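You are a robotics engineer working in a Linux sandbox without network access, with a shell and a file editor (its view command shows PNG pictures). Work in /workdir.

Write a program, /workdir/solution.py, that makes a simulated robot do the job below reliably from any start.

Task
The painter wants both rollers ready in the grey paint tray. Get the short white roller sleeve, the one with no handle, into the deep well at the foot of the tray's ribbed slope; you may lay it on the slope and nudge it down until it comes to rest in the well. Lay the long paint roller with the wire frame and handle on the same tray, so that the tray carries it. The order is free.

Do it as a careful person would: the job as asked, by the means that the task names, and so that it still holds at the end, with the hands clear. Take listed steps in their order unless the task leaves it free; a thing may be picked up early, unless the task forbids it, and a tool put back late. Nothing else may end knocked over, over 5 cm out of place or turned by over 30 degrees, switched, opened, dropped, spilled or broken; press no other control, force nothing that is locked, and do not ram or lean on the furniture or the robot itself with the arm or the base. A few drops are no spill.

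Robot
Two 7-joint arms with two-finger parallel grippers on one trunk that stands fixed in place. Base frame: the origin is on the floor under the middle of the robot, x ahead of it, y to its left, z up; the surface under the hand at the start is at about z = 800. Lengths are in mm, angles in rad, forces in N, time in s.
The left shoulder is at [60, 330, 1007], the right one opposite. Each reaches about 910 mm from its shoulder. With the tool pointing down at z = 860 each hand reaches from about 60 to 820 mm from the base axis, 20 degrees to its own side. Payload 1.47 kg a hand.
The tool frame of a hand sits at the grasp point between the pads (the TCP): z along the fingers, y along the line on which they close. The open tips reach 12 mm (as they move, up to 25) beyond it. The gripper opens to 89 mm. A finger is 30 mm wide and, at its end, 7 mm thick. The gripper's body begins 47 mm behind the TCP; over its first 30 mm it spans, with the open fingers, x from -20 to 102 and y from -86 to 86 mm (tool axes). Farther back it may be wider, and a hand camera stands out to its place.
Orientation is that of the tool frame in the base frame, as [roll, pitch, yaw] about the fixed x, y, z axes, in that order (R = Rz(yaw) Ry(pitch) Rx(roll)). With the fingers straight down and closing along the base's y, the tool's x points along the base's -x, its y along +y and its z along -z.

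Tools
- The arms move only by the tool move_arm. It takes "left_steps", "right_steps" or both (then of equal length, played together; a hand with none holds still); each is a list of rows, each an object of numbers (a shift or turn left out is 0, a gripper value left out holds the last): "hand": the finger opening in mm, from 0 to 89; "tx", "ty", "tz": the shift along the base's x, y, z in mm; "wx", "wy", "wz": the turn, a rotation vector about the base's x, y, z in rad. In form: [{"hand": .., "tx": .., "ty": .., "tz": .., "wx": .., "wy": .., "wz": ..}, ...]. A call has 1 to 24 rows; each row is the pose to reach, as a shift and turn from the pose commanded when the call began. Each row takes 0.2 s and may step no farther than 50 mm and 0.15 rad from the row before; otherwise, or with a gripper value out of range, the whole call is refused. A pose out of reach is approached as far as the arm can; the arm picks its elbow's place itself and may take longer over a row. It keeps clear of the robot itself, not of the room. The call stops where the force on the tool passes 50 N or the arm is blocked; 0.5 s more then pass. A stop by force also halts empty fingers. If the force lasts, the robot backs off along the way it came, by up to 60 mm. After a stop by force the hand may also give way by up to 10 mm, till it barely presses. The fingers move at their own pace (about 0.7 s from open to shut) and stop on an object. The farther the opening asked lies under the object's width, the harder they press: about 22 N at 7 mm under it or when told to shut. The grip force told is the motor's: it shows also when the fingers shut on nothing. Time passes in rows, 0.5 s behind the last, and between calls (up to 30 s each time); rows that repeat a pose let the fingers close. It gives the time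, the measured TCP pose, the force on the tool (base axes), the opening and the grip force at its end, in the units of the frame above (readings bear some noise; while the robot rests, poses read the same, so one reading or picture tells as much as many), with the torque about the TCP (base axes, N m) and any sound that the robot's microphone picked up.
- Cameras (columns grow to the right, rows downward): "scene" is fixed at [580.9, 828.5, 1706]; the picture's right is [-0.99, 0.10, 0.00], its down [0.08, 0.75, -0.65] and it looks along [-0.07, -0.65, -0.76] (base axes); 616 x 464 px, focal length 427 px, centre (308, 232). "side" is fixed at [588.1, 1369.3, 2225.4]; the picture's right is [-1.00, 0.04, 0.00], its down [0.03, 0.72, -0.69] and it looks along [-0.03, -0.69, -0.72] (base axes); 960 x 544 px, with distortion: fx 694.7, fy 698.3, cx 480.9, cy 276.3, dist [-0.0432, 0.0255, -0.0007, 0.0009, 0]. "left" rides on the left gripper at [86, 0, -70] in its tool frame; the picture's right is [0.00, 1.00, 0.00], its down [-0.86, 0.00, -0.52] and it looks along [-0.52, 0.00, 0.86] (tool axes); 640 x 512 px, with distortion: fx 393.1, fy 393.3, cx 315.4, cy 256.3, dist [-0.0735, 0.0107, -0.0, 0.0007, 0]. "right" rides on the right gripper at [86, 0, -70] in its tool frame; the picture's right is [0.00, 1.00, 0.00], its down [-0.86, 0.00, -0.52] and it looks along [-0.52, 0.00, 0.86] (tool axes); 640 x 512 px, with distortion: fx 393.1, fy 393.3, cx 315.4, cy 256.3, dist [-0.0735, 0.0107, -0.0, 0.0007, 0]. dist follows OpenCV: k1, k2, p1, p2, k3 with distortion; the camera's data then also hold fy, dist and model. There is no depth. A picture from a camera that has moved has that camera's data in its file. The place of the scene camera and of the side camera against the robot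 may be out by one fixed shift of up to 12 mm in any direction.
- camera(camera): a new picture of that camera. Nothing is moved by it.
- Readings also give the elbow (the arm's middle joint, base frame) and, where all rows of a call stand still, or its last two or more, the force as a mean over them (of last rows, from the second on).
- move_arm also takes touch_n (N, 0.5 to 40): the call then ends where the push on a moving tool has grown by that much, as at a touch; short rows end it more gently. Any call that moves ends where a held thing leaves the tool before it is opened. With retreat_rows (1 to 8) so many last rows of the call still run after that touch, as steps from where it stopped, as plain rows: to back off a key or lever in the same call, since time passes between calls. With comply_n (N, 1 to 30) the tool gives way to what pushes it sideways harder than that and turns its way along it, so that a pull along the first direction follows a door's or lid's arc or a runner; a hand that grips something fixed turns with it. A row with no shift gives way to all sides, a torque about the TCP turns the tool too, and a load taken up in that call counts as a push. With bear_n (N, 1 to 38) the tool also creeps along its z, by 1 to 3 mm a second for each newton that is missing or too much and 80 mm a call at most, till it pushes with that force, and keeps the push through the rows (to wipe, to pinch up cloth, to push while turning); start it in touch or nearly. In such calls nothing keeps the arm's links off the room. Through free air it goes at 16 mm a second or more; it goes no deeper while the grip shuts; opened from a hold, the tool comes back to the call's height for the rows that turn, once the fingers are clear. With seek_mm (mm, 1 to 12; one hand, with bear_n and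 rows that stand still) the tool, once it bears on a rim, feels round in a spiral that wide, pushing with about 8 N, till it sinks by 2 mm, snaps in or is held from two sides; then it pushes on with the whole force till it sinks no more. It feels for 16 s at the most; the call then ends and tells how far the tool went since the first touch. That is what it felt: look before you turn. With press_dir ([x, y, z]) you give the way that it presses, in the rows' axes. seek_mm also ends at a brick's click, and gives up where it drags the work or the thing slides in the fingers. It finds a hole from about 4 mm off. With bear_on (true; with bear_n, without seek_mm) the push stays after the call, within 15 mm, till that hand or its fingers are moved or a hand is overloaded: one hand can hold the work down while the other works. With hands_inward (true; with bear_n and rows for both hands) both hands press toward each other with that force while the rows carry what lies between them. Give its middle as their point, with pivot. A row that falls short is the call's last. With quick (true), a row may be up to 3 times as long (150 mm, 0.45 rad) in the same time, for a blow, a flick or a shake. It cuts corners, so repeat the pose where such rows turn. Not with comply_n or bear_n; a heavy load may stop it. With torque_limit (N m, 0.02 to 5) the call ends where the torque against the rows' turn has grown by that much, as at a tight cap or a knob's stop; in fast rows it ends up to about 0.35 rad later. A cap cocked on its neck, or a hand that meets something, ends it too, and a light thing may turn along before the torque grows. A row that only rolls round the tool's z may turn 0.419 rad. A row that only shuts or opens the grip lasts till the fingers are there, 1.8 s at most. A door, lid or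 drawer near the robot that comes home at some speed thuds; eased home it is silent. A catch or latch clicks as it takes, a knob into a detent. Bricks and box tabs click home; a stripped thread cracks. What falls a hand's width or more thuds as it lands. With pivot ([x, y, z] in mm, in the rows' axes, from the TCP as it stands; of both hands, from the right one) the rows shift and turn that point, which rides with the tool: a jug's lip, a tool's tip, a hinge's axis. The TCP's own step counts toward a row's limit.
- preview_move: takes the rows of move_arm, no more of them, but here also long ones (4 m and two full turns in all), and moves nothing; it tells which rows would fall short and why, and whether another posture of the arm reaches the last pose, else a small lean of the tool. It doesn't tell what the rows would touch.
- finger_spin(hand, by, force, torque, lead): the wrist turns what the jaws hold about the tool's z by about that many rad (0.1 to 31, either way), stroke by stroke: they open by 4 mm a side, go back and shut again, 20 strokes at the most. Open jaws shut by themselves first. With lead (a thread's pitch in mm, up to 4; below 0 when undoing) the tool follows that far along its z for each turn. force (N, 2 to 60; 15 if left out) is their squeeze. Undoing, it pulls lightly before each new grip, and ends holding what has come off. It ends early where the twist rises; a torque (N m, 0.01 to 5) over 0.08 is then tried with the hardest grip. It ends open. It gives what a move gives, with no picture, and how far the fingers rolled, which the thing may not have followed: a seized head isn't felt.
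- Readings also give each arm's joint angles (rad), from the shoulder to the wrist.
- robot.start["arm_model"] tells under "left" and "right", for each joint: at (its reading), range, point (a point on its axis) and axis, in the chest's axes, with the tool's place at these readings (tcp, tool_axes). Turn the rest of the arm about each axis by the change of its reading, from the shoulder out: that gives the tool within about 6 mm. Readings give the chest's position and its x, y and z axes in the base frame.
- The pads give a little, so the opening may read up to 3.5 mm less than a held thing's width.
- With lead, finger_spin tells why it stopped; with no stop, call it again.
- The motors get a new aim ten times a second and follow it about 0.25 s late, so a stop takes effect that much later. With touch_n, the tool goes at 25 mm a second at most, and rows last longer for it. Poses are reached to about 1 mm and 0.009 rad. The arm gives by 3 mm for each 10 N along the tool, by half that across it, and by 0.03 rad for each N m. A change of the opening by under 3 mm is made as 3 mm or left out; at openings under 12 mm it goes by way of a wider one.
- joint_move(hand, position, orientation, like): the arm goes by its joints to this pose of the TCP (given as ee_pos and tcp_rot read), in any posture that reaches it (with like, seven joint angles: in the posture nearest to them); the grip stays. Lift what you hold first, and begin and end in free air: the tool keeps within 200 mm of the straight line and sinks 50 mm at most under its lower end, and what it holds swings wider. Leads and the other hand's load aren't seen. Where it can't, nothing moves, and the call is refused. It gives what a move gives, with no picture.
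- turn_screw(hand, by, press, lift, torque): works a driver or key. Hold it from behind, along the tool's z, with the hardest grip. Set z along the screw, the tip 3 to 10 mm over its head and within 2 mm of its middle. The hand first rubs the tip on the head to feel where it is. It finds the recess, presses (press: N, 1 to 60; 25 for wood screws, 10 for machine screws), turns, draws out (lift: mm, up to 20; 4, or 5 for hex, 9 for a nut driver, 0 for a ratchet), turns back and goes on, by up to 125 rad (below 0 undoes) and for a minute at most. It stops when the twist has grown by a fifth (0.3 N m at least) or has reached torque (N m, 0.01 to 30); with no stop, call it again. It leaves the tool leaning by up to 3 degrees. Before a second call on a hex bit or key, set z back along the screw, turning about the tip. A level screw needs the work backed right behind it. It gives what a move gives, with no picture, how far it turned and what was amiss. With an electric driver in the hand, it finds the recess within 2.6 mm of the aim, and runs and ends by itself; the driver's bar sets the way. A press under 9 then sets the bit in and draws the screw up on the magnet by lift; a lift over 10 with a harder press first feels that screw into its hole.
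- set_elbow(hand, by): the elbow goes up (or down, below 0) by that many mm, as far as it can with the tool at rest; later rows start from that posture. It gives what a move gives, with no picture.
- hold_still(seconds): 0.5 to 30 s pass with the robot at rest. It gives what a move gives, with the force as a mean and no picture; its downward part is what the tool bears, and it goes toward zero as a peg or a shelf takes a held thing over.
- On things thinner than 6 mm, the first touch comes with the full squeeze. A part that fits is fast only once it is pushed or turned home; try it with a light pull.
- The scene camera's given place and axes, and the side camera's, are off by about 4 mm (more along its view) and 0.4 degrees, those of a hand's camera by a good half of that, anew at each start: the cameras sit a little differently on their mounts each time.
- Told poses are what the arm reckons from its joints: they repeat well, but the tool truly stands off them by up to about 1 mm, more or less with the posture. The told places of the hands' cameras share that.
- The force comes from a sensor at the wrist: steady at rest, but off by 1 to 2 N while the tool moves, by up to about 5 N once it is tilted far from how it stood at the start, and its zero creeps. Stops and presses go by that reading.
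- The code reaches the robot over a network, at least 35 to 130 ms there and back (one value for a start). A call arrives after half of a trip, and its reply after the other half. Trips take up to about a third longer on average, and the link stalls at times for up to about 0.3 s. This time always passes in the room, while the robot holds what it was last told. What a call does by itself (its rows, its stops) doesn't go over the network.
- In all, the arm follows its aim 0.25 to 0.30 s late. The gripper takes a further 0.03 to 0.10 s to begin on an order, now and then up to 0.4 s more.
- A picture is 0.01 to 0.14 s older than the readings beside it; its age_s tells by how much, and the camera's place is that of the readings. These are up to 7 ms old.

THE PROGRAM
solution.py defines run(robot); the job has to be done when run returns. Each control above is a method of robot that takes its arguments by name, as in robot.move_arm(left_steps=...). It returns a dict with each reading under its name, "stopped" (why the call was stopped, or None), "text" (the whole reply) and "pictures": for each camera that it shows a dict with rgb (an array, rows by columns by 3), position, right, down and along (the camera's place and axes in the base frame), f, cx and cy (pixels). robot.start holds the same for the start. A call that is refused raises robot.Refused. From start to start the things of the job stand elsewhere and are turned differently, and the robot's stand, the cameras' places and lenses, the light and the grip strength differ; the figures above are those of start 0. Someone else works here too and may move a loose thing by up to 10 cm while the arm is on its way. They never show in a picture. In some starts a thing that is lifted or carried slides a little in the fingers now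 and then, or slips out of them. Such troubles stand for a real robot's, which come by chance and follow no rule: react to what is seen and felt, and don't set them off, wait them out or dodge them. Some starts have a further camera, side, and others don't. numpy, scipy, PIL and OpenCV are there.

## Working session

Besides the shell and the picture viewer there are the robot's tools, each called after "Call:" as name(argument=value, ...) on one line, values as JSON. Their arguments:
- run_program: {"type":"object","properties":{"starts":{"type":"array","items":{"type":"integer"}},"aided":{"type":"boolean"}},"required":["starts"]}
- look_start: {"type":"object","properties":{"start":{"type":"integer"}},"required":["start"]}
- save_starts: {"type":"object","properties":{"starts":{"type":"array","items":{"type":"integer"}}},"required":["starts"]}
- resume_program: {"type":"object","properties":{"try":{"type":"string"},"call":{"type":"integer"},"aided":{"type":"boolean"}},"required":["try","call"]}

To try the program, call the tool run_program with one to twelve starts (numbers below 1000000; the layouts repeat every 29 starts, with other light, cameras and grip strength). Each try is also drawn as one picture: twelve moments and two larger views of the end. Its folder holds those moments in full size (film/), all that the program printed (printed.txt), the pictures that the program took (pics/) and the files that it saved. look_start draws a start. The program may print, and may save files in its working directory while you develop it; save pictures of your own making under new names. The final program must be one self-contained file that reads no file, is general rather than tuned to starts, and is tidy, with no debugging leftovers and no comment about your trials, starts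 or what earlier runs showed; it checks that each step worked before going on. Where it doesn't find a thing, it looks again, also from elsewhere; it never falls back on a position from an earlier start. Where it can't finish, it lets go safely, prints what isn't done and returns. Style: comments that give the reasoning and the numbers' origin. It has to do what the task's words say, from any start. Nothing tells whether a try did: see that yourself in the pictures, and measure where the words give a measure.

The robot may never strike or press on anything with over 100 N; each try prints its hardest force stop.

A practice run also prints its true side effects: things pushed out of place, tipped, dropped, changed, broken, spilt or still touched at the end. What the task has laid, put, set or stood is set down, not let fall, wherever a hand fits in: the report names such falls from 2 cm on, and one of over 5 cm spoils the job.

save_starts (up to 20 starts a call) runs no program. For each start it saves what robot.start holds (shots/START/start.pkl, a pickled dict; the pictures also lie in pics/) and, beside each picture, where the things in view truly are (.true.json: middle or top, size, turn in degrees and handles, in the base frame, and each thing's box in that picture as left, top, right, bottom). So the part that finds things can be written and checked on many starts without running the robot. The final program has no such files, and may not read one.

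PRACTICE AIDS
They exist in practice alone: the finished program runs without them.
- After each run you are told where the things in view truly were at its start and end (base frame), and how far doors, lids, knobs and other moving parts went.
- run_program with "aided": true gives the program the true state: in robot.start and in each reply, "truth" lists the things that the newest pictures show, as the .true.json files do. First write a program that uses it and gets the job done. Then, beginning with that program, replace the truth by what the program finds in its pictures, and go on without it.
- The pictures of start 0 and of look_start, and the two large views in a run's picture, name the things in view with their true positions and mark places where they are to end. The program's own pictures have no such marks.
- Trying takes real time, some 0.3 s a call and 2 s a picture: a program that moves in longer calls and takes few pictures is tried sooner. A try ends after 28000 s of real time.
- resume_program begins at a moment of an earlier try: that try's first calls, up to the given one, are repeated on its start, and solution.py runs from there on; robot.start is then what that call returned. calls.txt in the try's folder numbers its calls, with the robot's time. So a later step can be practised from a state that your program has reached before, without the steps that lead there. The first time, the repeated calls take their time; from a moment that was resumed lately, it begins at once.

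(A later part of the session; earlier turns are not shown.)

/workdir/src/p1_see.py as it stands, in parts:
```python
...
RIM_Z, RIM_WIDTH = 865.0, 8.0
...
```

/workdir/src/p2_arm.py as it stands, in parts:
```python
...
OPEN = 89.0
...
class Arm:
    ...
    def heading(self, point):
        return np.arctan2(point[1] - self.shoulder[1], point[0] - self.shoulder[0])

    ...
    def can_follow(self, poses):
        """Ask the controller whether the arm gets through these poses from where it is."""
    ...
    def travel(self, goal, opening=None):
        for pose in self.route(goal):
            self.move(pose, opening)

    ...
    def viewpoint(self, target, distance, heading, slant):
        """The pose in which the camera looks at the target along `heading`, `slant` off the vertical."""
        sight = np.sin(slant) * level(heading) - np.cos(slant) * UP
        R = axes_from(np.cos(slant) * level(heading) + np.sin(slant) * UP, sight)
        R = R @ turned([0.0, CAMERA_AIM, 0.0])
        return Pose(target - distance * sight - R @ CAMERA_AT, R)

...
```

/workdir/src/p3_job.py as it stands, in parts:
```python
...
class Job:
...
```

```bash
cd /workdir; cat src/p3_job.py; head -c 5000 runs/006_start1/printed.txt; head -40 runs/006_start1/calls.txt
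```

```text
# ------------------------------------------------------------------------------------ grasps

Grasp = namedtuple("Grasp", "cost pose opening widths")
HOVER = 100.0           # the last look before a grasp is taken from this far above it
SLEEVE_WIDTHS = (24.0, 44.0)    # the fleece squashes from 40 to about 32 mm
HEAD_WIDTHS = (50.0, 62.0)
WIRE_WIDTHS = (2.5, 10.0)
OFF_MIDDLE = 20.0       # the left hand takes the sleeve this far off its middle in a hand-over
HEAD_X = 70.0           # on the slope, so that the handle's black part rests on the far rim
SLEEVE_X = -100.0       # mid-way between the well's end wall and the step
LIFT = 145.0            # the long roller is carried over the paint can, 128 mm tall
TURN_X = 560.0          # here the handle swings clear of both the wall and the robot


def crosswise_grasps(arm, point, axis, room, top, width, opening, widths):
    """Ways to take a lying rod of that width, with `room` under its axis and things up to `top` over it.

    Far places need the tool to lean: freely along the rod with the camera's side up, but only a
    little about the rod, or the lower finger would meet the ground.
    """
    corners = np.array([(x, sign * (w / 2 + 7.0), tip_reach(w))
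                        for x in (-15.0, 15.0) for sign in (1, -1) for w in (width, opening)])
    for flip, pitch, roll in product((1, -1), np.arange(0.0, 0.65, 0.12), (0.0, 0.12, -0.12, 0.24, -0.24)):
        square = axes_from(flip * axis, -UP)
        local = turned([roll, 0.0, 0.0]) @ turned([0.0, pitch, 0.0])
        # Stay back until the tips clear the ground and the gripper's body clears the rod.
        back = max(4.0, ((corners @ local[2]).max() - room + 2.5) / local[2, 2],
                   (top + 4.0 + 20.0 * np.sin(pitch)) / local[2, 2] - 47.0)
        pose = backed_off(Pose(point, square @ local), back)
        if tip_reach(width) - back > 9.0 and arm.reaches(pose) and arm.reaches(shifted(pose, UP * HOVER)):
            yield Grasp(pitch + 1.5 * abs(roll) + 0.05 * arm.twist_strain(pose) ** 2, pose, opening, widths)


def end_grasps(arm, sleeve):
    """Ways to take the standing sleeve by its top, which leaves the rest free for the other hand."""
    axis = sleeve.axis * np.sign(sleeve.axis[2])
    point = sleeve.centre + axis * (SLEEVE.length / 2 - 15.0)
    for pitch in np.arange(0.0, 0.65, 0.12):
        pose = Pose(point, axes_from(unit(np.cross(np.cross(axis, level(arm.heading(point))), axis)), -axis)
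                    @ turned([0.0, pitch, 0.0]))
        if arm.reaches(pose) and arm.reaches(shifted(pose, UP * HOVER)):
            yield Grasp(pitch, pose, 74.0, SLEEVE_WIDTHS)


def stands(sleeve):
    return abs(sleeve.axis[2]) > 0.8


def sleeve_grasps(arm, sleeve):
    if stands(sleeve):
        return list(end_grasps(arm, sleeve))
    grasps = []
    for offset in (-28.0, 0.0, 28.0):
        for grasp in crosswise_grasps(arm, sleeve.centre + offset * sleeve.axis, sleeve.axis,
                                      SLEEVE.radius, SLEEVE.radius, 32.0, 56.0, SLEEVE_WIDTHS):
            # The right hand must leave the end away from its camera free for the left hand.
            if arm.side == "left" or offset * (grasp.pose.R[:, 0] @ sleeve.axis) > 0:
                grasps.append(grasp._replace(cost=grasp.cost + abs(offset) / 200.0))
    return grasps


def roller_frame(roller):
    """Origin in the head's middle, x toward the handle, z on the upper side."""
    normal = np.cross(roller.out, roller.axis)
    return Pose(roller.centre, axes_from(roller.out, normal * np.sign(normal[2])))


def roller_goal(tray):
    """The head across the slope (on 1 mm ribs), the handle over the well and on the rim behind it."""
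    z = slope_z(HEAD_X) + HEAD.radius + 1.3
    rise = (RIM_Z + GRIP.radius - z) / (HEAD_X + TRAY_HALF[0] - RIM_WIDTH / 2)
    return Pose(tray.to_base([HEAD_X, 0.0, z]), axes_from(unit(UP * rise - level(tray.yaw)), UP))


def roller_grasps(arm, roller):
    """By the head or, where that is too far, by the wire near the centre of mass (60 mm from the head).

    By its handle the roller would swivel down between the pads.
    """
    grasps = list(crosswise_grasps(arm, roller.centre, roller.axis, HEAD.radius, HEAD.radius,
                                   2 * HEAD.radius, 80.0, HEAD_WIDTHS))
    wire = roller.centre + roller.shift * roller.axis + WIRE_AT * roller.out
    grasps += [grasp._replace(cost=grasp.cost + 1.0)
               for grasp in crosswise_grasps(arm, wire, roller.out, 22.0, 15.0, 6.0, 36.0, WIRE_WIDTHS)]
    return grasps


def roller_way(grasp_pose, roller, tray):
    """Tool poses that lift the roller, turn it in free space and bring it over its place."""
    in_hand = chain(inverse(roller_frame(roller)), grasp_pose)
    goal = roller_goal(tray)
    height = max(BENCH + HEAD.radius + LIFT, roller.centre[2] + HOVER)
    lifted = Pose(np.append(roller.centre[:2], height), roller_frame(roller).R)
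    middle = np.array([TURN_X, np.clip(tray.y, 250.0, 400.0), height])
    # The handle comes in lengthwise over the tray, so it stays off what stands around it.
    over = Pose(np.append((goal.p + 50.0 * level(tray.yaw))[:2], height), goal.R)
    frames = [lifted, Pose(middle, lifted.R), Pose(middle, goal.R), over, shifted(goal, UP * 50.0)]
    if lifted.R[:, 0] @ goal.R[:, 0] > 0.94:
        del frames[1:3]
    return [chain(frame, in_hand) for frame in frames]


def in_well(sleeve, tray):
    x, y, z = tray.to_own(sleeve.centre)
    rest = WELL_Z + (SLEEVE.length / 2 if stands(sleeve) else SLEEVE.radius)
    return WELL_X[0] < x < WELL_X[1] - 8.0 and abs(y) < WELL_HALF_Y and z < rest + 10.0


def on_tray(roller, tray):
    """Head on the slope between the side walls, handle long enough to rest on the rim."""
    x, y, z = tray.to_own(roller.centre)
    end = tray.to_own(roller.centre + HANDLE_END * roller.out)
    return (0.0 < x < 125.0 and abs(y) < 25.0 and z < slope_z(x) + HEAD.radius + 12.0
            and end[0] < -TRAY_HALF[0] and abs(end[1]) < 90.0)


# --------------------------------------------------------------------------------------- job

# Places to look at, the likeliest first; together the pictures cover the bench.
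SLEEVE_SPOTS = [(680, -400), (620, -80), (430, 350), (750, 300), (400, -250), (620, -620), (620, 580)]
ROLLER_SPOTS = [(770, 290), (480, 350), (650, 30), (680, 520)]
TRAY_SPOTS = [(420, 340), (480, 180), (480, 500), (620, 340)]
SURE = 0.7              # share of a cylinder's outline that must lie on edges in the pictures
SURE_TRAY = 0.45        # the rim's inner edge shows in some lights only


class Job:
    def __init__(self, robot):
        self.left, self.right = Arm(robot, "left"), Arm(robot, "right")
        self.tray = None
        self.last_sleeve = self.last_roller = None      # where each was last seen or held

    def arm_for(self, place):
        """The arm on that side of the bench, with the other one out of its way."""
        arm, other = (self.left, self.right) if place[1] > 0.0 else (self.right, self.left)
        self.make_room(other, place)
        return arm

    @staticmethod
    def make_room(arm, place):
        if arm.sign * (arm.pose.p[1] - place[1]) < 450.0 or arm.pose.p[2] < TRAVEL_Z:
            arm.park()

    # ---- finding

    def find_tray(self):
        spots = ([self.tray[:2]] if self.tray else []) + TRAY_SPOTS
        for spot in spots:
            for _ in range(2):
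                place = np.array([*spot, RIM_Z], float)
                self.make_room(self.right, place)
                view, = self.left.look(place, 480.0, sides=(0,))
                quality, tray = search_tray(view, self.tray)
                if quality > SURE_TRAY and np.linalg.norm(place[:2] - tray[:2]) < 120.0:
                    self.tray = tray
                    return
                spot = tray[:2]     # seen in part at best: look again from right over it
        raise Mishap("the tray wasn't found")

    def find_cylinder(self, spots, size, heights, may_stand, close_up):
        """Survey the spots; each likely find is checked by two more pictures from closer up."""
        for spot in spots:
            place = np.array([*spot[:2], BENCH + 30.0], float)
            place[:2] = np.clip(place[:2], [330.0, -650.0], [850.0, 620.0])
            try:
                views = self.arm_for(place).look(place, 440.0)
                for quality, rough in search_bench(views, size, heights, may_stand)[:2]:
                    if quality > 0.45:
                        views = self.arm_for(rough.centre).look(rough.centre, close_up)
                        found = search_bench(views, size, heights, may_stand, rough.centre)
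                        if found and found[0][0] > SURE:
                            yield found[0][1], views
            except Mishap as mishap:
                print(mishap)

    def find_sleeve(self):
        spots = ([] if self.last_sleeve is None else [self.last_sleeve]) + SLEEVE_SPOTS
        for sleeve, views in self.find_cylinder(spots, SLEEVE, (822.0, 842.0, 864.0), True, 280.0):
            self.last_sleeve = sleeve.centre
            return sleeve, views
        raise Mishap("the sleeve wasn't found")

    def find_roller(self):
        spots = ([] if self.last_roller is None else [self.last_roller]) + ROLLER_SPOTS
        for head, views in self.find_cylinder(spots, HEAD, (829.0, 850.0, 872.0, 894.0), False, 400.0):
            score, roller = find_handle(views, head, np.arange(-0.4, 0.7, 0.015))
            if score > 0.45:
                self.last_roller = roller.centre
                return roller, views
        raise Mishap("the long roller wasn't found")

    def observe(self):
        """While the left hand holds something over the tray, the right hand looks from the side.

        The tray may have been moved since it was last seen. Returns the picture.
        """
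        hand = self.left.pose
        target = self.tray.to_base([0.0, 0.0, RIM_Z + 15.0])
        poses = [self.right.viewpoint(target, 580.0, heading, 0.9) for heading in np.arange(1.2, 2.3, 0.2)]
        wrist = backed_off(hand, 220.0).p
        poses = [pose for pose in poses if self.right.reaches(pose)]
        # Furthest from the left wrist and forearm first: there they hide least.
        poses.sort(key=lambda pose: -np.linalg.norm(pose.p - wrist) - 0.3 * pose.p[0])
        for pose in poses[::2]:
            self.right.travel(pose, OPEN)
            view = self.right.view()
            quality, tray = fit_tray([view], self.tray)
            if quality > SURE_TRAY and np.linalg.norm(np.subtract(tray, self.tray)[:2]) < 10.0:
                return view     # it stands where the better view from above has put it
            quality, tray = search_tray(view, self.tray)
            if quality > SURE_TRAY:
                self.tray = tray
                return view
        raise Mishap("the tray can't be seen under the left hand")

    # ---- taking hold

    @staticmethod
    def choose(arm, grasps, onward=lambda grasp: []):
        """The cheapest grasp for which the arm gets through the whole way."""
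        for grasp in sorted(grasps, key=lambda grasp: grasp.cost)[:12]:
            way = arm.route(shifted(grasp.pose, UP * HOVER)) + [grasp.pose] + onward(grasp)
            if all(arm.reaches(pose) for pose in way[-len(onward(grasp)) - 1:]) and arm.can_follow(way):
                return grasp
        raise Mishap(f"the {arm.side} hand has no way to take it")

    @staticmethod
    def take(arm, grasp, cylinder, size, views):
        """Look from just above whether the thing is still there, then take it where it is now seen."""
        arm.travel(shifted(grasp.pose, UP * HOVER), grasp.opening)
        fitted, shares = fit_cylinder(views + [arm.view()], cylinder, size, shift=5.0, tilt=0.04)
        shift = fitted.centre - cylinder.centre
        if shares[-1][1] < 0.55 or np.linalg.norm(shift) > 10.0:
            raise Mishap("it has been moved")
        pose = shifted(grasp.pose, shift)
        arm.move(shifted(pose, UP * 60.0))
        if arm.move(pose, touch=5.0) and arm.pose.p[2] > pose.p[2] + 5.0:
            raise Mishap("the fingers met something on their way down")
        arm.grip(*grasp.widths)
        # The pads have centred it between them.
        held = carried(inverse(arm.pose), fitted)
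        return carried(arm.pose, Cylinder(held.centre * [1, 0, 1], unit(held.axis * [1, 0, 1]))) \
            if grasp.widths != WIRE_WIDTHS else fitted

    # ---- the sleeve

    @staticmethod
    def sleeve_in_hand(arm, held):
        """The sleeve in the tool's frame as the hand's camera sees it: it may have slid."""
        across = np.cross([0.0, 1.0, 0.0], held.axis)
        along, aside, turn = np.array(list(product(np.arange(-30.0, 31.0, 3.0), np.arange(-15.0, 16.0, 3.0),
                                                   np.arange(-0.6, 0.61, 0.06)))).T[:, :, None]
        axes = np.cos(turn) * held.axis + np.sin(turn) * across
        centres = (held.centre @ held.axis + along) * axes + (held.centre @ across + aside) * across
        pose = arm.pose
        found = best_cylinders([arm.view()], centres @ pose.R.T + pose.p, axes @ pose.R.T, SLEEVE,
                               margin=3.0, keep=1)
        if not found or found[0][0] < 0.5:
            return held
        seen = carried(inverse(pose), found[0][1])
        return Cylinder(seen.centre * [1, 0, 1], unit(seen.axis * [1, 0, 1]) * np.sign(seen.axis @ held.axis))

    def hand_over(self, held):
        """Pass the sleeve from the right hand to the left; returns it in the left tool's frame."""
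        right, left = self.right, self.left
        held = held._replace(axis=held.axis * np.sign(held.axis @ held.centre))    # toward the free end
        # The hands meet at right angles, each leaning 45 degrees from its own side.
        down_left, down_right = unit(np.array([0.0, 1.0, -1.0])), unit(np.array([0.0, -1.0, -1.0]))
        if abs(held.axis[2]) > 0.7:
            wanted = axes_from(down_left, level(0.0))
        else:
            wanted = axes_from(level(0.0), np.cross(down_left, -level(0.0)))
        R = wanted @ axes_from(held.axis, np.array([0.0, 1.0, 0.0])).T
        centre = np.array([540.0, -60.0, 965.0])
        self.make_room(left, centre + [0.0, -100.0, 0.0])
        right.move(Pose(centre - R @ held.centre, R))
        self.last_sleeve = centre

        def left_pose(sleeve):
            return backed_off(Pose(sleeve.centre + OFF_MIDDLE * sleeve.axis,
                                   axes_from(sleeve.axis, down_right)), 7.0)

        left.travel(backed_off(left_pose(carried(right.pose, held)), 110.0), 70.0)
        right.send([{}])
        right.check_load()
        sleeve = carried(right.pose, self.sleeve_in_hand(right, held))
        pose = left_pose(sleeve)
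        left.move(backed_off(pose, 55.0))
        if left.move(pose, touch=5.0):
            left.move(backed_off(pose, 110.0))
            raise Mishap("the left fingers met something in the hand-over")
        try:
            left.grip(*SLEEVE_WIDTHS)
        except Mishap:
            left.move(backed_off(pose, 110.0))
            raise
        right.release(58.0)
        right.move(backed_off(right.pose, 90.0))
        return carried(inverse(left.pose), sleeve)

    def well_pose(self, held):
        """The left tool's pose with the sleeve on the well's floor, beside where the handle will pass."""
        upright = abs(held.axis[2]) > 0.8
        # The sleeve is to lie level, but the gripper's body has room over the rim for little lean.
        pitch = 0.0 if upright else np.clip(np.arctan(held.axis[2] / held.axis[0]), -0.05, 0.25)
        poses = []
        for way, y in product((1.0, -1.0), (45.0, -45.0)):
            R = axes_from(way * level(self.tray.yaw + np.pi / 2), -UP) @ turned([0.0, pitch, 0.0])
            steep = min(abs((R @ held.axis)[2]), 1.0)
            rest = SLEEVE.length / 2 * steep + SLEEVE.radius * np.sqrt(1.0 - steep ** 2)
            # The camera stays over the tray, away from what stands around it.
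            if way * y < 0:
                poses.append(Pose(self.tray.to_base([SLEEVE_X, y, WELL_Z + rest]) - R @ held.centre, R))
        return min(poses, key=self.left.twist_strain)

    def lay_sleeve(self, held):
        left = self.left
        left.move(left.lifted(left.pose, 965.0))
        left.move(left.lifted(self.well_pose(held), 965.0))
        self.last_sleeve = left.pose.p
        self.observe()
        pose = self.well_pose(self.sleeve_in_hand(left, held))
        left.move(left.lifted(pose, 950.0))
        left.move(shifted(pose, UP * 70.0))
        self.set_down(pose, 3.0, 52.0)

    def set_down(self, pose, force, opening):
        """Lower the left hand's load until the tray bears it, let go and draw away."""
        left = self.left
        left.move(shifted(pose, UP * -6.0), touch=force)
        if left.pose.p[2] > pose.p[2] + 15.0:
            raise Mishap("it met something above its place")
        left.release(opening)
        left.move(backed_off(left.pose, 60.0))

    def move_sleeve(self, sleeve, views):
        # Straight by the left hand where that leans little; else by way of the right hand.
        by_left = sleeve_grasps(self.left, sleeve)
        by_right = sleeve_grasps(self.right, sleeve)
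        easy = not stands(sleeve) and any(grasp.pose.R[2, 2] < -0.95 for grasp in by_left)
        arm, other, grasps = ((self.left, self.right, by_left) if easy or not by_right
                              else (self.right, self.left, by_right))
        self.make_room(other, sleeve.centre)
        grasp = self.choose(arm, grasps)
        sleeve = self.take(arm, grasp, sleeve, SLEEVE, views)
        held = carried(inverse(arm.pose), sleeve)
        arm.move(shifted(arm.pose, UP * HOVER))
        if arm is self.right:
            held = self.hand_over(held)
        self.lay_sleeve(held)

    # ---- the long roller

    def roller_in_hand(self, view, held):
        """The held roller as the right hand's camera sees it, in the left tool's frame."""
        tool = self.left.pose
        frame = chain(tool, held)
        head, shares = fit_cylinder([view], Cylinder(frame.p, frame.R[:, 1]), HEAD, shift=8.0, tilt=0.06)
        print("in hand", shares, chain(inverse(frame), Pose(head.centre, frame.R)).p, head.axis @ frame.R)
        return held

    def move_roller(self, roller, views):
        left = self.left
        self.make_room(self.right, roller.centre)
        grasps = roller_grasps(left, roller)
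        grasps = [grasp._replace(cost=grasp.cost + 0.05 * left.twist_strain(
            roller_way(grasp.pose, roller, self.tray)[-1]) ** 2) for grasp in grasps]
        grasp = self.choose(left, grasps, lambda grasp: roller_way(grasp.pose, roller, self.tray))
        head = self.take(left, grasp, Cylinder(roller.centre, roller.axis), HEAD, views)
        roller = Roller(*head, unit(roller.out - dot(roller.out, head.axis) * head.axis), roller.shift)
        held = chain(inverse(left.pose), roller_frame(roller))
        for pose in roller_way(left.pose, roller, self.tray)[:-1]:
            left.move(pose)
        held = self.roller_in_hand(self.observe(), held)
        pose = chain(roller_goal(self.tray), inverse(held))
        left.move(shifted(pose, UP * 50.0))
        self.set_down(pose, 4.0, left.opening + 16.0)

    # ---- the whole

    def recover(self):
        """After a mishap: set down what is still held and bring both hands up, open."""
        for arm in (self.left, self.right):
            try:
                if arm.load:
                    arm.move(Pose(np.append(arm.pose.p[:2], BENCH + 25.0), arm.pose.R), touch=4.0)
                    arm.release(min(arm.opening + 20.0, OPEN))
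                arm.move(arm.lifted(arm.pose, TRAVEL_Z))
            except Mishap as mishap:
                print(mishap)

    def work(self):
        """Look, do what is left to do, and look again. Returns what isn't done."""
        undone = ["the sleeve isn't in the well", "the long roller isn't on the tray"]
        for _ in range(14):
            try:
                sleeve, views = self.find_sleeve()
                if self.tray is None or sleeve.centre[1] > 0.0:
                    self.find_tray()
                if not in_well(sleeve, self.tray):
                    self.move_sleeve(sleeve, views)
                    continue
                roller, views = self.find_roller()
                if on_tray(roller, self.tray):
                    return []
                self.move_roller(roller, views)
            except Mishap as mishap:
                print(mishap)
                for arm in (self.left, self.right):
                    if arm.pose.p[2] < 1000:
                        self.last_roller = self.last_roller
                self.recover()
        return undone


def run(robot):
    job = Job(robot)
    undone = job.work()
    job.right.park()
    job.left.park()
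    print("Not done: " + "; ".join(undone) if undone else "Both rollers are in the tray.")
   V0 [3] t=7.2 truth sleeve[683, -295, 850]y-13t0 roller[784, 341, 829]y-94t0 tray[430, 429, 832]y-87t0
  search_bench (V0,V1) ((0.92,([683.1, -292.9, 851.0],[-0.0, -0.01, 1.0]))) next ((0.51,[836.0, -714.0, 812.0]),(0.46,[834.0, -100.0, 852.0])) 1.1s
  search_bench (V2,V3) ((0.95,([682.1, -292.4, 846.9],[-0.0, 0.0, 1.0]))) next ((0.20,[817.0, -335.0, 824.0]),(0.19,[800.0, -281.0, 844.0])) 0.4s
the left arm fell short of its aim
  search_bench (V4,V5) ((0.95,([682.6, -292.2, 848.4],[-0.0, 0.0, 1.0]))) next ((0.49,[842.0, -107.0, 846.0]),(0.49,[872.0, -96.0, 815.0])) 0.7s
  search_bench (V6,V7) ((0.97,([682.0, -292.3, 845.8],[-0.0, 0.0, 1.0]))) next ((0.25,[794.0, -331.0, 818.0]),(0.21,[813.0, -335.0, 818.0])) 0.3s
the left arm fell short of its aim
  search_bench (V8,V9) ((0.96,([682.7, -292.3, 846.8],[-0.0, 0.0, 1.0]))) next ((0.50,[840.0, -108.0, 855.0]),(0.49,[871.0, -95.0, 813.0])) 0.8s
  search_bench (V10,V11) ((0.96,([682.2, -292.4, 846.5],[-0.0, 0.0, 1.0]))) next ((0.25,[795.0, -332.0, 816.0]),(0.22,[811.0, -335.0, 820.0])) 0.3s
the left arm fell short of its aim
  search_bench (V12,V13) ((0.95,([682.5, -292.5, 847.5],[-0.0, 0.0, 1.0]))) next ((0.56,[840.0, -108.0, 856.0]),(0.51,[828.0, -98.0, 873.0])) 0.6s
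  search_bench (V14,V15) ((0.93,([682.1, -292.3, 847.1],[-0.0, 0.0, 1.0]))) next ((0.27,[811.0, -336.0, 827.0]),(0.23,[801.0, -335.0, 827.0])) 0.4s
the left arm fell short of its aim
  search_bench (V16,V17) ((0.96,([682.5, -292.5, 847.0],[-0.0, 0.0, 1.0]))) next ((0.54,[841.0, -107.0, 850.0]),(0.40,[839.0, -92.0, 834.0])) 0.9s
  search_bench (V18,V19) ((0.95,([682.0, -292.3, 846.7],[-0.0, 0.0, 1.0]))) next ((0.22,[800.0, -334.0, 829.0]),(0.22,[813.0, -335.0, 822.0])) 0.4s
the left arm fell short of its aim
  search_bench (V20,V21) ((0.92,([682.6, -292.3, 848.4],[-0.0, 0.0, 1.0]))) next ((0.52,[841.0, -109.0, 843.0]),(0.49,[828.0, -97.0, 874.0])) 0.6s
  search_bench (V22,V23) ((0.94,([682.1, -292.4, 846.2],[-0.0, 0.0, 1.0]))) next ((0.24,[795.0, -332.0, 816.0]),(0.22,[811.0, -334.0, 822.0])) 0.4s
the left arm fell short of its aim
  search_bench (V24,V25) ((0.95,([682.6, -292.3, 847.5],[-0.0, -0.0, 1.0]))) next ((0.51,[839.0, -110.0, 848.0]),(0.42,[839.0, -91.0, 834.0])) 0.7s
  search_bench (V26,V27) ((0.96,([682.1, -291.9, 845.2],[-0.0, 0.0, 1.0]))) next ((0.23,[815.0, -334.0, 816.0]),(0.22,[805.0, -279.0, 839.0])) 0.3s
the left arm fell short of its aim
  search_bench (V28,V29) ((0.92,([682.1, -292.3, 849.0],[-0.0, 0.0, 1.0]))) next ((0.55,[838.0, -111.0, 850.0]),(0.45,[827.0, -99.0, 874.0])) 0.9s
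  search_bench (V30,V31) ((0.96,([682.1, -292.4, 846.3],[-0.0, 0.0, 1.0]))) next ((0.20,[814.0, -335.0, 820.0]),(0.19,[802.0, -282.0, 835.0])) 0.3s
the left arm fell short of its aim
  search_bench (V32,V33) ((0.92,([682.6, -292.4, 847.9],[-0.0, 0.0, 1.0]))) next ((0.51,[875.0, -88.0, 805.0]),(0.48,[840.0, -108.0, 848.0])) 0.7s
  search_bench (V34,V35) ((0.97,([682.0, -292.2, 845.8],[-0.0, 0.0, 1.0]))) next ((0.22,[802.0, -282.0, 832.0]),(0.21,[801.0, -334.0, 826.0])) 0.3s
the left arm fell short of its aim
  search_bench (V36,V37) ((0.95,([682.3, -292.3, 847.0],[-0.0, 0.0, 1.0]))) next ((0.52,[839.0, -109.0, 854.0]),(0.43,[872.0, -97.0, 828.0])) 0.7s
  search_bench (V38,V39) ((0.94,([682.2, -292.5, 846.9],[-0.0, 0.0, 1.0]))) next ((0.23,[814.0, -335.0, 821.0]),(0.20,[808.0, -289.0, 816.0])) 0.3s
the left arm fell short of its aim
  search_bench (V40,V41) ((0.97,([682.5, -293.0, 844.9],[-0.0, 0.0, 1.0]))) next ((0.53,[842.0, -108.0, 852.0]),(0.42,[860.0, -60.0, 871.0])) 0.9s
  search_bench (V42,V43) ((0.95,([681.9, -292.4, 846.6],[-0.0, 0.0, 1.0]))) next ((0.21,[816.0, -334.0, 820.0]),(0.18,[801.0, -334.0, 826.0])) 0.4s
the left arm fell short of its aim
  search_bench (V44,V45) ((0.96,([682.5, -292.6, 847.0],[-0.0, 0.0, 1.0]))) next ((0.52,[840.0, -108.0, 856.0]),(0.50,[877.0, -87.0, 800.0])) 0.9s
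  search_bench (V46,V47) ((0.96,([682.1, -292.4, 845.8],[-0.0, 0.0, 1.0]))) next ((0.26,[820.0, -334.0, 810.0]),(0.17,[808.0, -280.0, 837.0])) 0.2s
the left arm fell short of its aim
  search_bench (V48,V49) ((0.95,([682.4, -292.7, 846.2],[-0.0, 0.0, 1.0]))) next ((0.51,[842.0, -107.0, 841.0]),(0.42,[859.0, -60.0, 872.0])) 1.0s
  search_bench (V50,V51) ((0.95,([682.1, -292.4, 846.7],[-0.0, 0.0, 1.0]))) next ((0.24,[800.0, -335.0, 828.0]),(0.23,[814.0, -335.0, 811.0])) 0.4s
the left arm fell short of its aim
  search_bench (V52,V53) ((0.94,([682.4, -292.2, 848.2],[-0.0, 0.0, 1.0]))) next ((0.52,[840.0, -108.0, 847.0]),(0.45,[827.0, -97.0, 871.0])) 0.9s
  search_bench (V54,V55) ((0.97,([682.0, -292.0, 845.2],[-0.0, 0.0, 1.0]))) next ((0.23,[813.0, -334.0, 814.0]),(0.22,[802.0, -335.0, 823.0])) 0.4s
the left arm fell short of its aim
Traceback (most recent call last):
  File "solution.py", line 111 5.2 s move_arm
2 7.2 s move_arm
3 7.3 s camera
4 9.3 s move_arm
5 9.4 s camera
6 13.0 s move_arm
7 13.1 s camera
8 14.6 s move_arm
9 14.7 s camera
10 18.6 s move_arm
11 19.4 s move_arm
12 20.2 s move_arm
13 21.0 s move_arm
14 22.5 s move_arm
15 22.6 s camera
16 24.8 s move_arm
17 24.9 s camera
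18 27.1 s move_arm
19 27.2 s camera
20 28.5 s move_arm
21 28.6 s camera
22 29.8 s move_arm
23 30.6 s move_arm
24 31.4 s move_arm
25 33.0 s move_arm
26 33.1 s camera
27 35.1 s move_arm
28 35.2 s camera
29 38.3 s move_arm
30 38.4 s camera
31 39.9 s move_arm
32 40.0 s camera
33 41.1 s move_arm
34 42.0 s move_arm
35 42.8 s move_arm
36 44.2 s move_arm
37 44.3 s camera
38 46.4 s move_arm
39 46.5 s camera
40 49.3 s move_arm
```

```bash
cd /workdir; ls runs/006_start1 runs/006_start1/film | head -40; cat dev/base.py; python3 - <<'E'
import pickle
s=pickle.load(open('shots/1/start.pkl','rb'))
for k,v in s.items():
    if k not in('pictures','text'): print(k,v)
E
```

```text
runs/006_start1:
calls.txt
film
film.png
log.pkl
pics
printed.txt
solution.py

runs/006_start1/film:
00_0s.png
01_13s.png
02_31s.png
03_44s.png
04_55s.png
05_72s.png
06_84s.png
07_105s.png
08_116s.png
09_130s.png
10_154s.png
11_164s.png
import numpy as np, pickle
from scipy.spatial.transform import Rotation as Rot
def rpy(r): return Rot.from_euler('xyz', r).as_matrix()
def Rz(a): return Rot.from_rotvec([0,0,a]).as_matrix()
def rv(v): return Rot.from_rotvec(v).as_matrix()
DOWN=np.diag([-1.,1,-1])
class Bot:
    def __init__(s, robot): s.r=robot; s.last=robot.start; s.log=[]
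    def pose(s,a): return np.array(s.last[a+'_ee_pos'],float), rpy(s.last[a+'_tcp_rot'])
    def call(s,name,**k):
        o=getattr(s.r,name)(**k)
        if 'left_ee_pos' in o: s.last=o
        return o
    def goto(s,a,p,R=None,hand=None,step=40,ast=0.12,hold=0,**kw):
        while True:
            p0,R0=s.pose(a)
            if R is None: R=R0
            d=np.array(p,float)-p0; w=Rot.from_matrix(R@R0.T).as_rotvec()
            n=int(max(1,np.ceil(np.linalg.norm(d)/step),np.ceil(np.linalg.norm(w)/ast)))
            rows=[]
            for i in list(range(1,n+1))+[n]*hold:
                f=i/n
                r=dict(tx=d[0]*f,ty=d[1]*f,tz=d[2]*f,wx=w[0]*f,wy=w[1]*f,wz=w[2]*f)
                if hand is not None: r['hand']=hand
                rows.append({k:float(v) for k,v in r.items()})
            o=s.call('move_arm',**{a+'_steps':rows[:24]},**kw)
            if len(rows)<=24 or o['stopped']: break
        p1,R1=s.pose(a)
        print(a,'goto',np.round(p,1),'err',np.round(p1-p,1),round(np.linalg.norm(Rot.from_matrix(R@R1.T).as_rotvec()),3),'stop',o['stopped'],'open',o[a+'_opening'],o[a+'_finger_force'],'F',o[a+'_force'],o[a+'_ft_torque'],'q',o[a+'_joint angles'],list(o.get('pictures',{})))
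        return o
    def grip(s,a,h):
        o=s.call('move_arm',**{a+'_steps':[{'hand':float(h)}]})
        print(a,'grip',h,o[a+'_opening'],o[a+'_finger_force'],o[a+'_force'],o[a+'_ft_torque'],o['stopped'],o[a+'_ee_pos']); return o
    def pic(s,c,tag=''):
        o=s.r.camera(camera=c); p=o['pictures'][c]
        s.log.append(dict(cam=c,tag=tag,pic=p,truth=o.get('truth'),last={k:v for k,v in s.last.items() if k not in('pictures',)}))
        return o
    def save(s): pickle.dump(s.log,open('log.pkl','wb'))
def thing(o,n):
    for t in o['truth']:
        if t['name']==n and 'centre' in t: return t
stopped None
t 0.0
left_ee_pos [366.5, 388.4, 1095.3]
left_tcp_rot [3.142, 0.0, -3.14]
left_force [0.0, 0.0, 0.0]
left_ft_torque [0.0, 0.0, 0.0]
left_opening 88.7
left_finger_force 0.0
left_joint angles [-0.768, -0.621, 0.398, 2.175, 0.229, 1.552, 2.7]
left_elbow [-20.0, 224.0, 1273.0]
right_ee_pos [390.3, 35.1, 1106.5]
right_tcp_rot [3.142, 0.0, 3.141]
right_force [0.0, 0.0, 0.0]
right_ft_torque [0.0, 0.0, 0.0]
right_opening 88.7
right_finger_force 0.1
right_joint angles [0.768, 0.058, 0.072, 1.573, -0.003, 1.51, -2.304]
right_elbow [106.9, -279.1, 1296.1]
chest position [-0.1, 0.1, 1007.1]
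chest axes [[1.0, 0.0004, 0.0], [-0.0004, 1.0, 0.0], [0.0, 0.0, 1.0]]
arm_model {'left': {'at': [-0.76777, -0.62081, 0.39828, 2.17433, 0.22846, 1.5509, 2.69933], 'range': [[-3.05433, 3.05433], [-2.02458, 2.05949], [-3.05433, 3.05433], [-0.05236, 3.15905], [-3.05433, 3.05433], [-1.65806, 3.10669], [-3.05433, 3.05433]], 'point': [[60.0, 330.0, 0.0], [60.0, 330.0, 0.0], [-62.6, 211.6, 238.3], [-20.2, 224.3, 266.5], [298.1, 355.9, 335.1], [298.1, 355.9, 335.1], [366.8, 388.3, 238.1]], 'axis': [[0.0, 0.0, -1.0], [-0.6946, 0.7194, 0.0], [0.4185, 0.4041, -0.8134], [-0.4133, 0.8822, 0.2256], [-0.9034, -0.4283, 0.0201], [-0.4284, 0.9036, -0.0008], [-0.0002, 0.0008, 1.0]], 'slides': [False, False, False, False, False, False, False], 'tcp': [366.8, 388.2, 88.3], 'tool_axes': [[-1.0, -0.0006, -0.0002], [-0.0006, 1.0, -0.0008], [0.0002, -0.0008, -1.0]]}, 'right': {'at': [0.76725, 0.05812, 0.07069, 1.57272, -0.00401, 1.51023, -2.30331], 'range': [[-3.05433, 3.05433], [-2.02458, 2.05949], [-3.05433, 3.05433], [-0.05236, 3.15905], [-3.05433, 3.05433], [-1.65806, 3.10669], [-3.05433, 3.05433]], 'point': [[60.0, -330.0, 0.0], [60.0, -330.0, 0.0], [72.3, -318.2, 292.5], [107.3, -279.2, 289.5], [339.3, -21.8, 346.3], [339.3, -21.8, 346.3], [390.2, 34.7, 249.3]], 'axis': [[0.0, 0.0, 1.0], [-0.6942, 0.7198, 0.0], [0.0418, 0.0404, 0.9983], [-0.7432, 0.669, 0.0041], [0.6677, 0.742, -0.0599], [-0.7434, 0.6689, 0.0], [0.0004, 0.0004, -1.0]], 'slides': [False, False, False, False, False, False, False], 'tcp': [390.3, 34.8, 99.5], 'tool_axes': [[-1.0, 0.0001, -0.0004], [0.0001, 1.0, 0.0004], [0.0004, 0.0004, -1.0]]}}
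```

View /workdir/runs/006_start1/film.png

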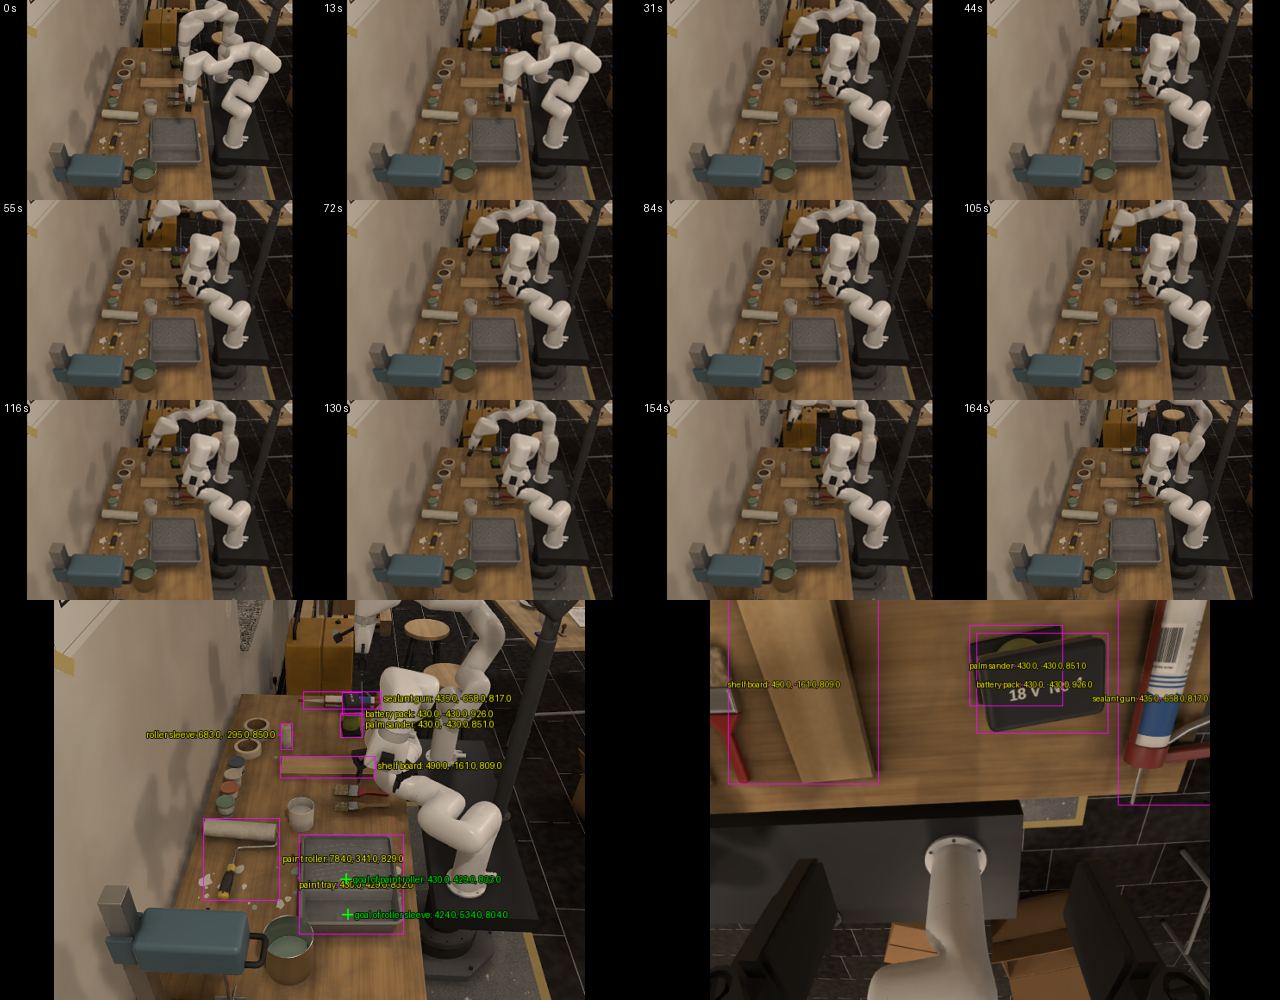

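```bash
cd /workdir; cat > dev/x_dbg.py <<'E'
def run(robot):
    j = Job(robot)
    a = j.left
    class P:
        Refused = robot.Refused
        def __getattr__(s, n):
            def c(**k):
                o = getattr(robot, n)(**k)
                if n != 'camera': print(n, len(k.get('left_steps', [])), k.get('left_steps', [0])[-1], '\n', o['text'][:900])
                return o
            return c
    a.robot = P()
    place = np.array([420, 340, RIM_Z])
    p = a.viewpoint(place, 480., a.heading(place), 0.0)
    print(p)
    print(a.can_follow([p]))
    try: a.travel(p, OPEN)
    except Mishap as m: print(m)
E
cat src/p1_see.py src/p2_arm.py src/p3_job.py dev/x_dbg.py > solution.py
```

```text
(no output)
```

Call:
run_program(starts=[1], aided=true)

```text
start 1: the program ran to its end; ended at 4 s after 3 calls; force stops 0; side effects: none; picture: runs/007_start1/film.png
truly, at the start (base frame, mm): roller sleeve middle [683.0, -295.0, 850.0], turned -13.0 degrees; paint tray top [424.0, 534.0, 804.0], turned -87.0 degrees; paint roller middle [784.0, 341.0, 829.0], turned -94.0 degrees; paint tray middle [430.0, 429.0, 832.0], turned -87.0 degrees; paint brush middle [388.0, 58.0, 806.0], turned -85.0 degrees; dusting brush middle [388.0, -20.0, 806.0], turned -94.0 degrees; primer pot middle [590.0, 149.0, 840.0], turned -90.0 degrees; shelf board middle [490.0, -161.0, 809.0], turned -88.0 degrees; paint can middle [580.0, 690.0, 864.0], turned -90.0 degrees
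truly, at the end (base frame, mm): roller sleeve middle [683.0, -295.0, 850.0], turned -13.0 degrees; paint tray top [424.0, 534.0, 804.0], turned -87.0 degrees; paint roller middle [784.0, 341.0, 829.0], turned -94.0 degrees; paint tray middle [430.0, 429.0, 832.0], turned -87.0 degrees; paint brush middle [388.0, 58.0, 806.0], turned -85.0 degrees; dusting brush middle [388.0, -20.0, 806.0], turned -94.0 degrees; primer pot middle [590.0, 149.0, 840.0], turned -90.0 degrees; shelf board middle [490.0, -161.0, 809.0], turned -88.0 degrees
9]]))
preview_move 4 {'tx': 1.5680700807712924, 'ty': -49.84255360886743, 'tz': 151.7357530792185, 'wx': -0.6292120184586979, 'wy': -0.008606202672831572, 'wz': 3.1040248760907407} 
 left hand would fall short: row 2, 3, 4 (row 2: the arm would meet the other arm; short by 13.0 mm and 0.262 rad; another posture of the arm reaches the last pose)
False
move_arm 22 {'tx': 1.2320550634631786, 'ty': -39.16200640696729, 'tz': 119.22094884795729, 'wx': -0.3863166577506545, 'wy': -0.14224651086992404, 'wz': 2.4630669396217635} 
 t: 3.5
left_ee_pos: [367.4, 367.8, 1158.1]
left_tcp_rot: [-2.979, 0.044, -1.813]
left_force: [0.4, 0.1, -0.5]
left_ft_torque: [-0.02, 0.05, 0.0]
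left_opening: 88.7
left_finger_force: 0.1
left_joint angles: [-2.328, -1.461, 0.407, 1.934, 1.031, 2.512, 3.061]
left_elbow: [272.0, 135.9, 1086.9]
left hand out of reach, approached as far as the arm can: row 13 (row 13: the arm would meet the other arm; short by 8.0 mm and 0.157 rad)
right_ee_pos: [390.4, 35.1, 1106.5]
right_tcp_rot: [3.142, 0.0, 3.141]
right_force: [-0.2, -0.1, 0.2]
right_ft_torque: [0.02, -0.03, 0.0]
right_opening: 88.7
right_finger_force: 0.1
right_joint angles: [0.768, 0.059, 0.072, 1.573, -0.003, 1.51, -2.304]
right_elbow: [106.9, -279.1, 1296.1]
left joints allow a turn about the tool's z of: [6.283, 0.0]
chest position: [-0.1, 0.1, 1007.1]
chest axes: [[1.0, 0.0, 0.0], [0.0, 1.0, 0.0], [0.0, 0.0, 1.0]]
move_arm 16 {'tx': 0.6680700807713151, 'ty': -29.242553608867468, 'tz': 88.93575307921856, 'wx': -0.5123794373663272, 'wy': -0.17488368131372437, 'wz': 1.7734248985884156} 
 t: 4.3
left_ee_pos: [367.1, 367.7, 1158.3]
left_tcp_rot: [-2.978, 0.044, -1.815]
left_force: [0.5, 0.3, -0.4]
left_ft_torque: [-0.04, 0.07, -0.01]
left_opening: 88.7
left_finger_force: 0.1
left_joint angles: [-2.327, -1.459, 0.407, 1.934, 1.031, 2.512, 3.061]
left_elbow: [271.2, 136.1, 1088.0]
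left hand out of reach, approached as far as the arm can: row 1 (row 1: the arm would meet the other arm; short by 6.0 mm and 0.122 rad)
right_ee_pos: [390.4, 35.1, 1106.5]
right_tcp_rot: [3.142, 0.0, 3.141]
right_force: [-0.2, 0.0, 0.1]
right_ft_torque: [0.0, -0.02, 0.0]
right_opening: 88.7
right_finger_force: 0.1
right_joint angles: [0.768, 0.059, 0.072, 1.573, -0.003, 1.51, -2.304]
right_elbow: [106.9, -279.1, 1296.1]
left joints allow a turn about the tool's z of: [6.283, 0.0]
chest position: [-0.1, 0.1, 1007.1]
chest axes: [[1.0, 0.0, 0.0], [0.0, 1.0, 0.0], [0.0, 0.0, 1.0]]
the left arm fell short of its aim
```

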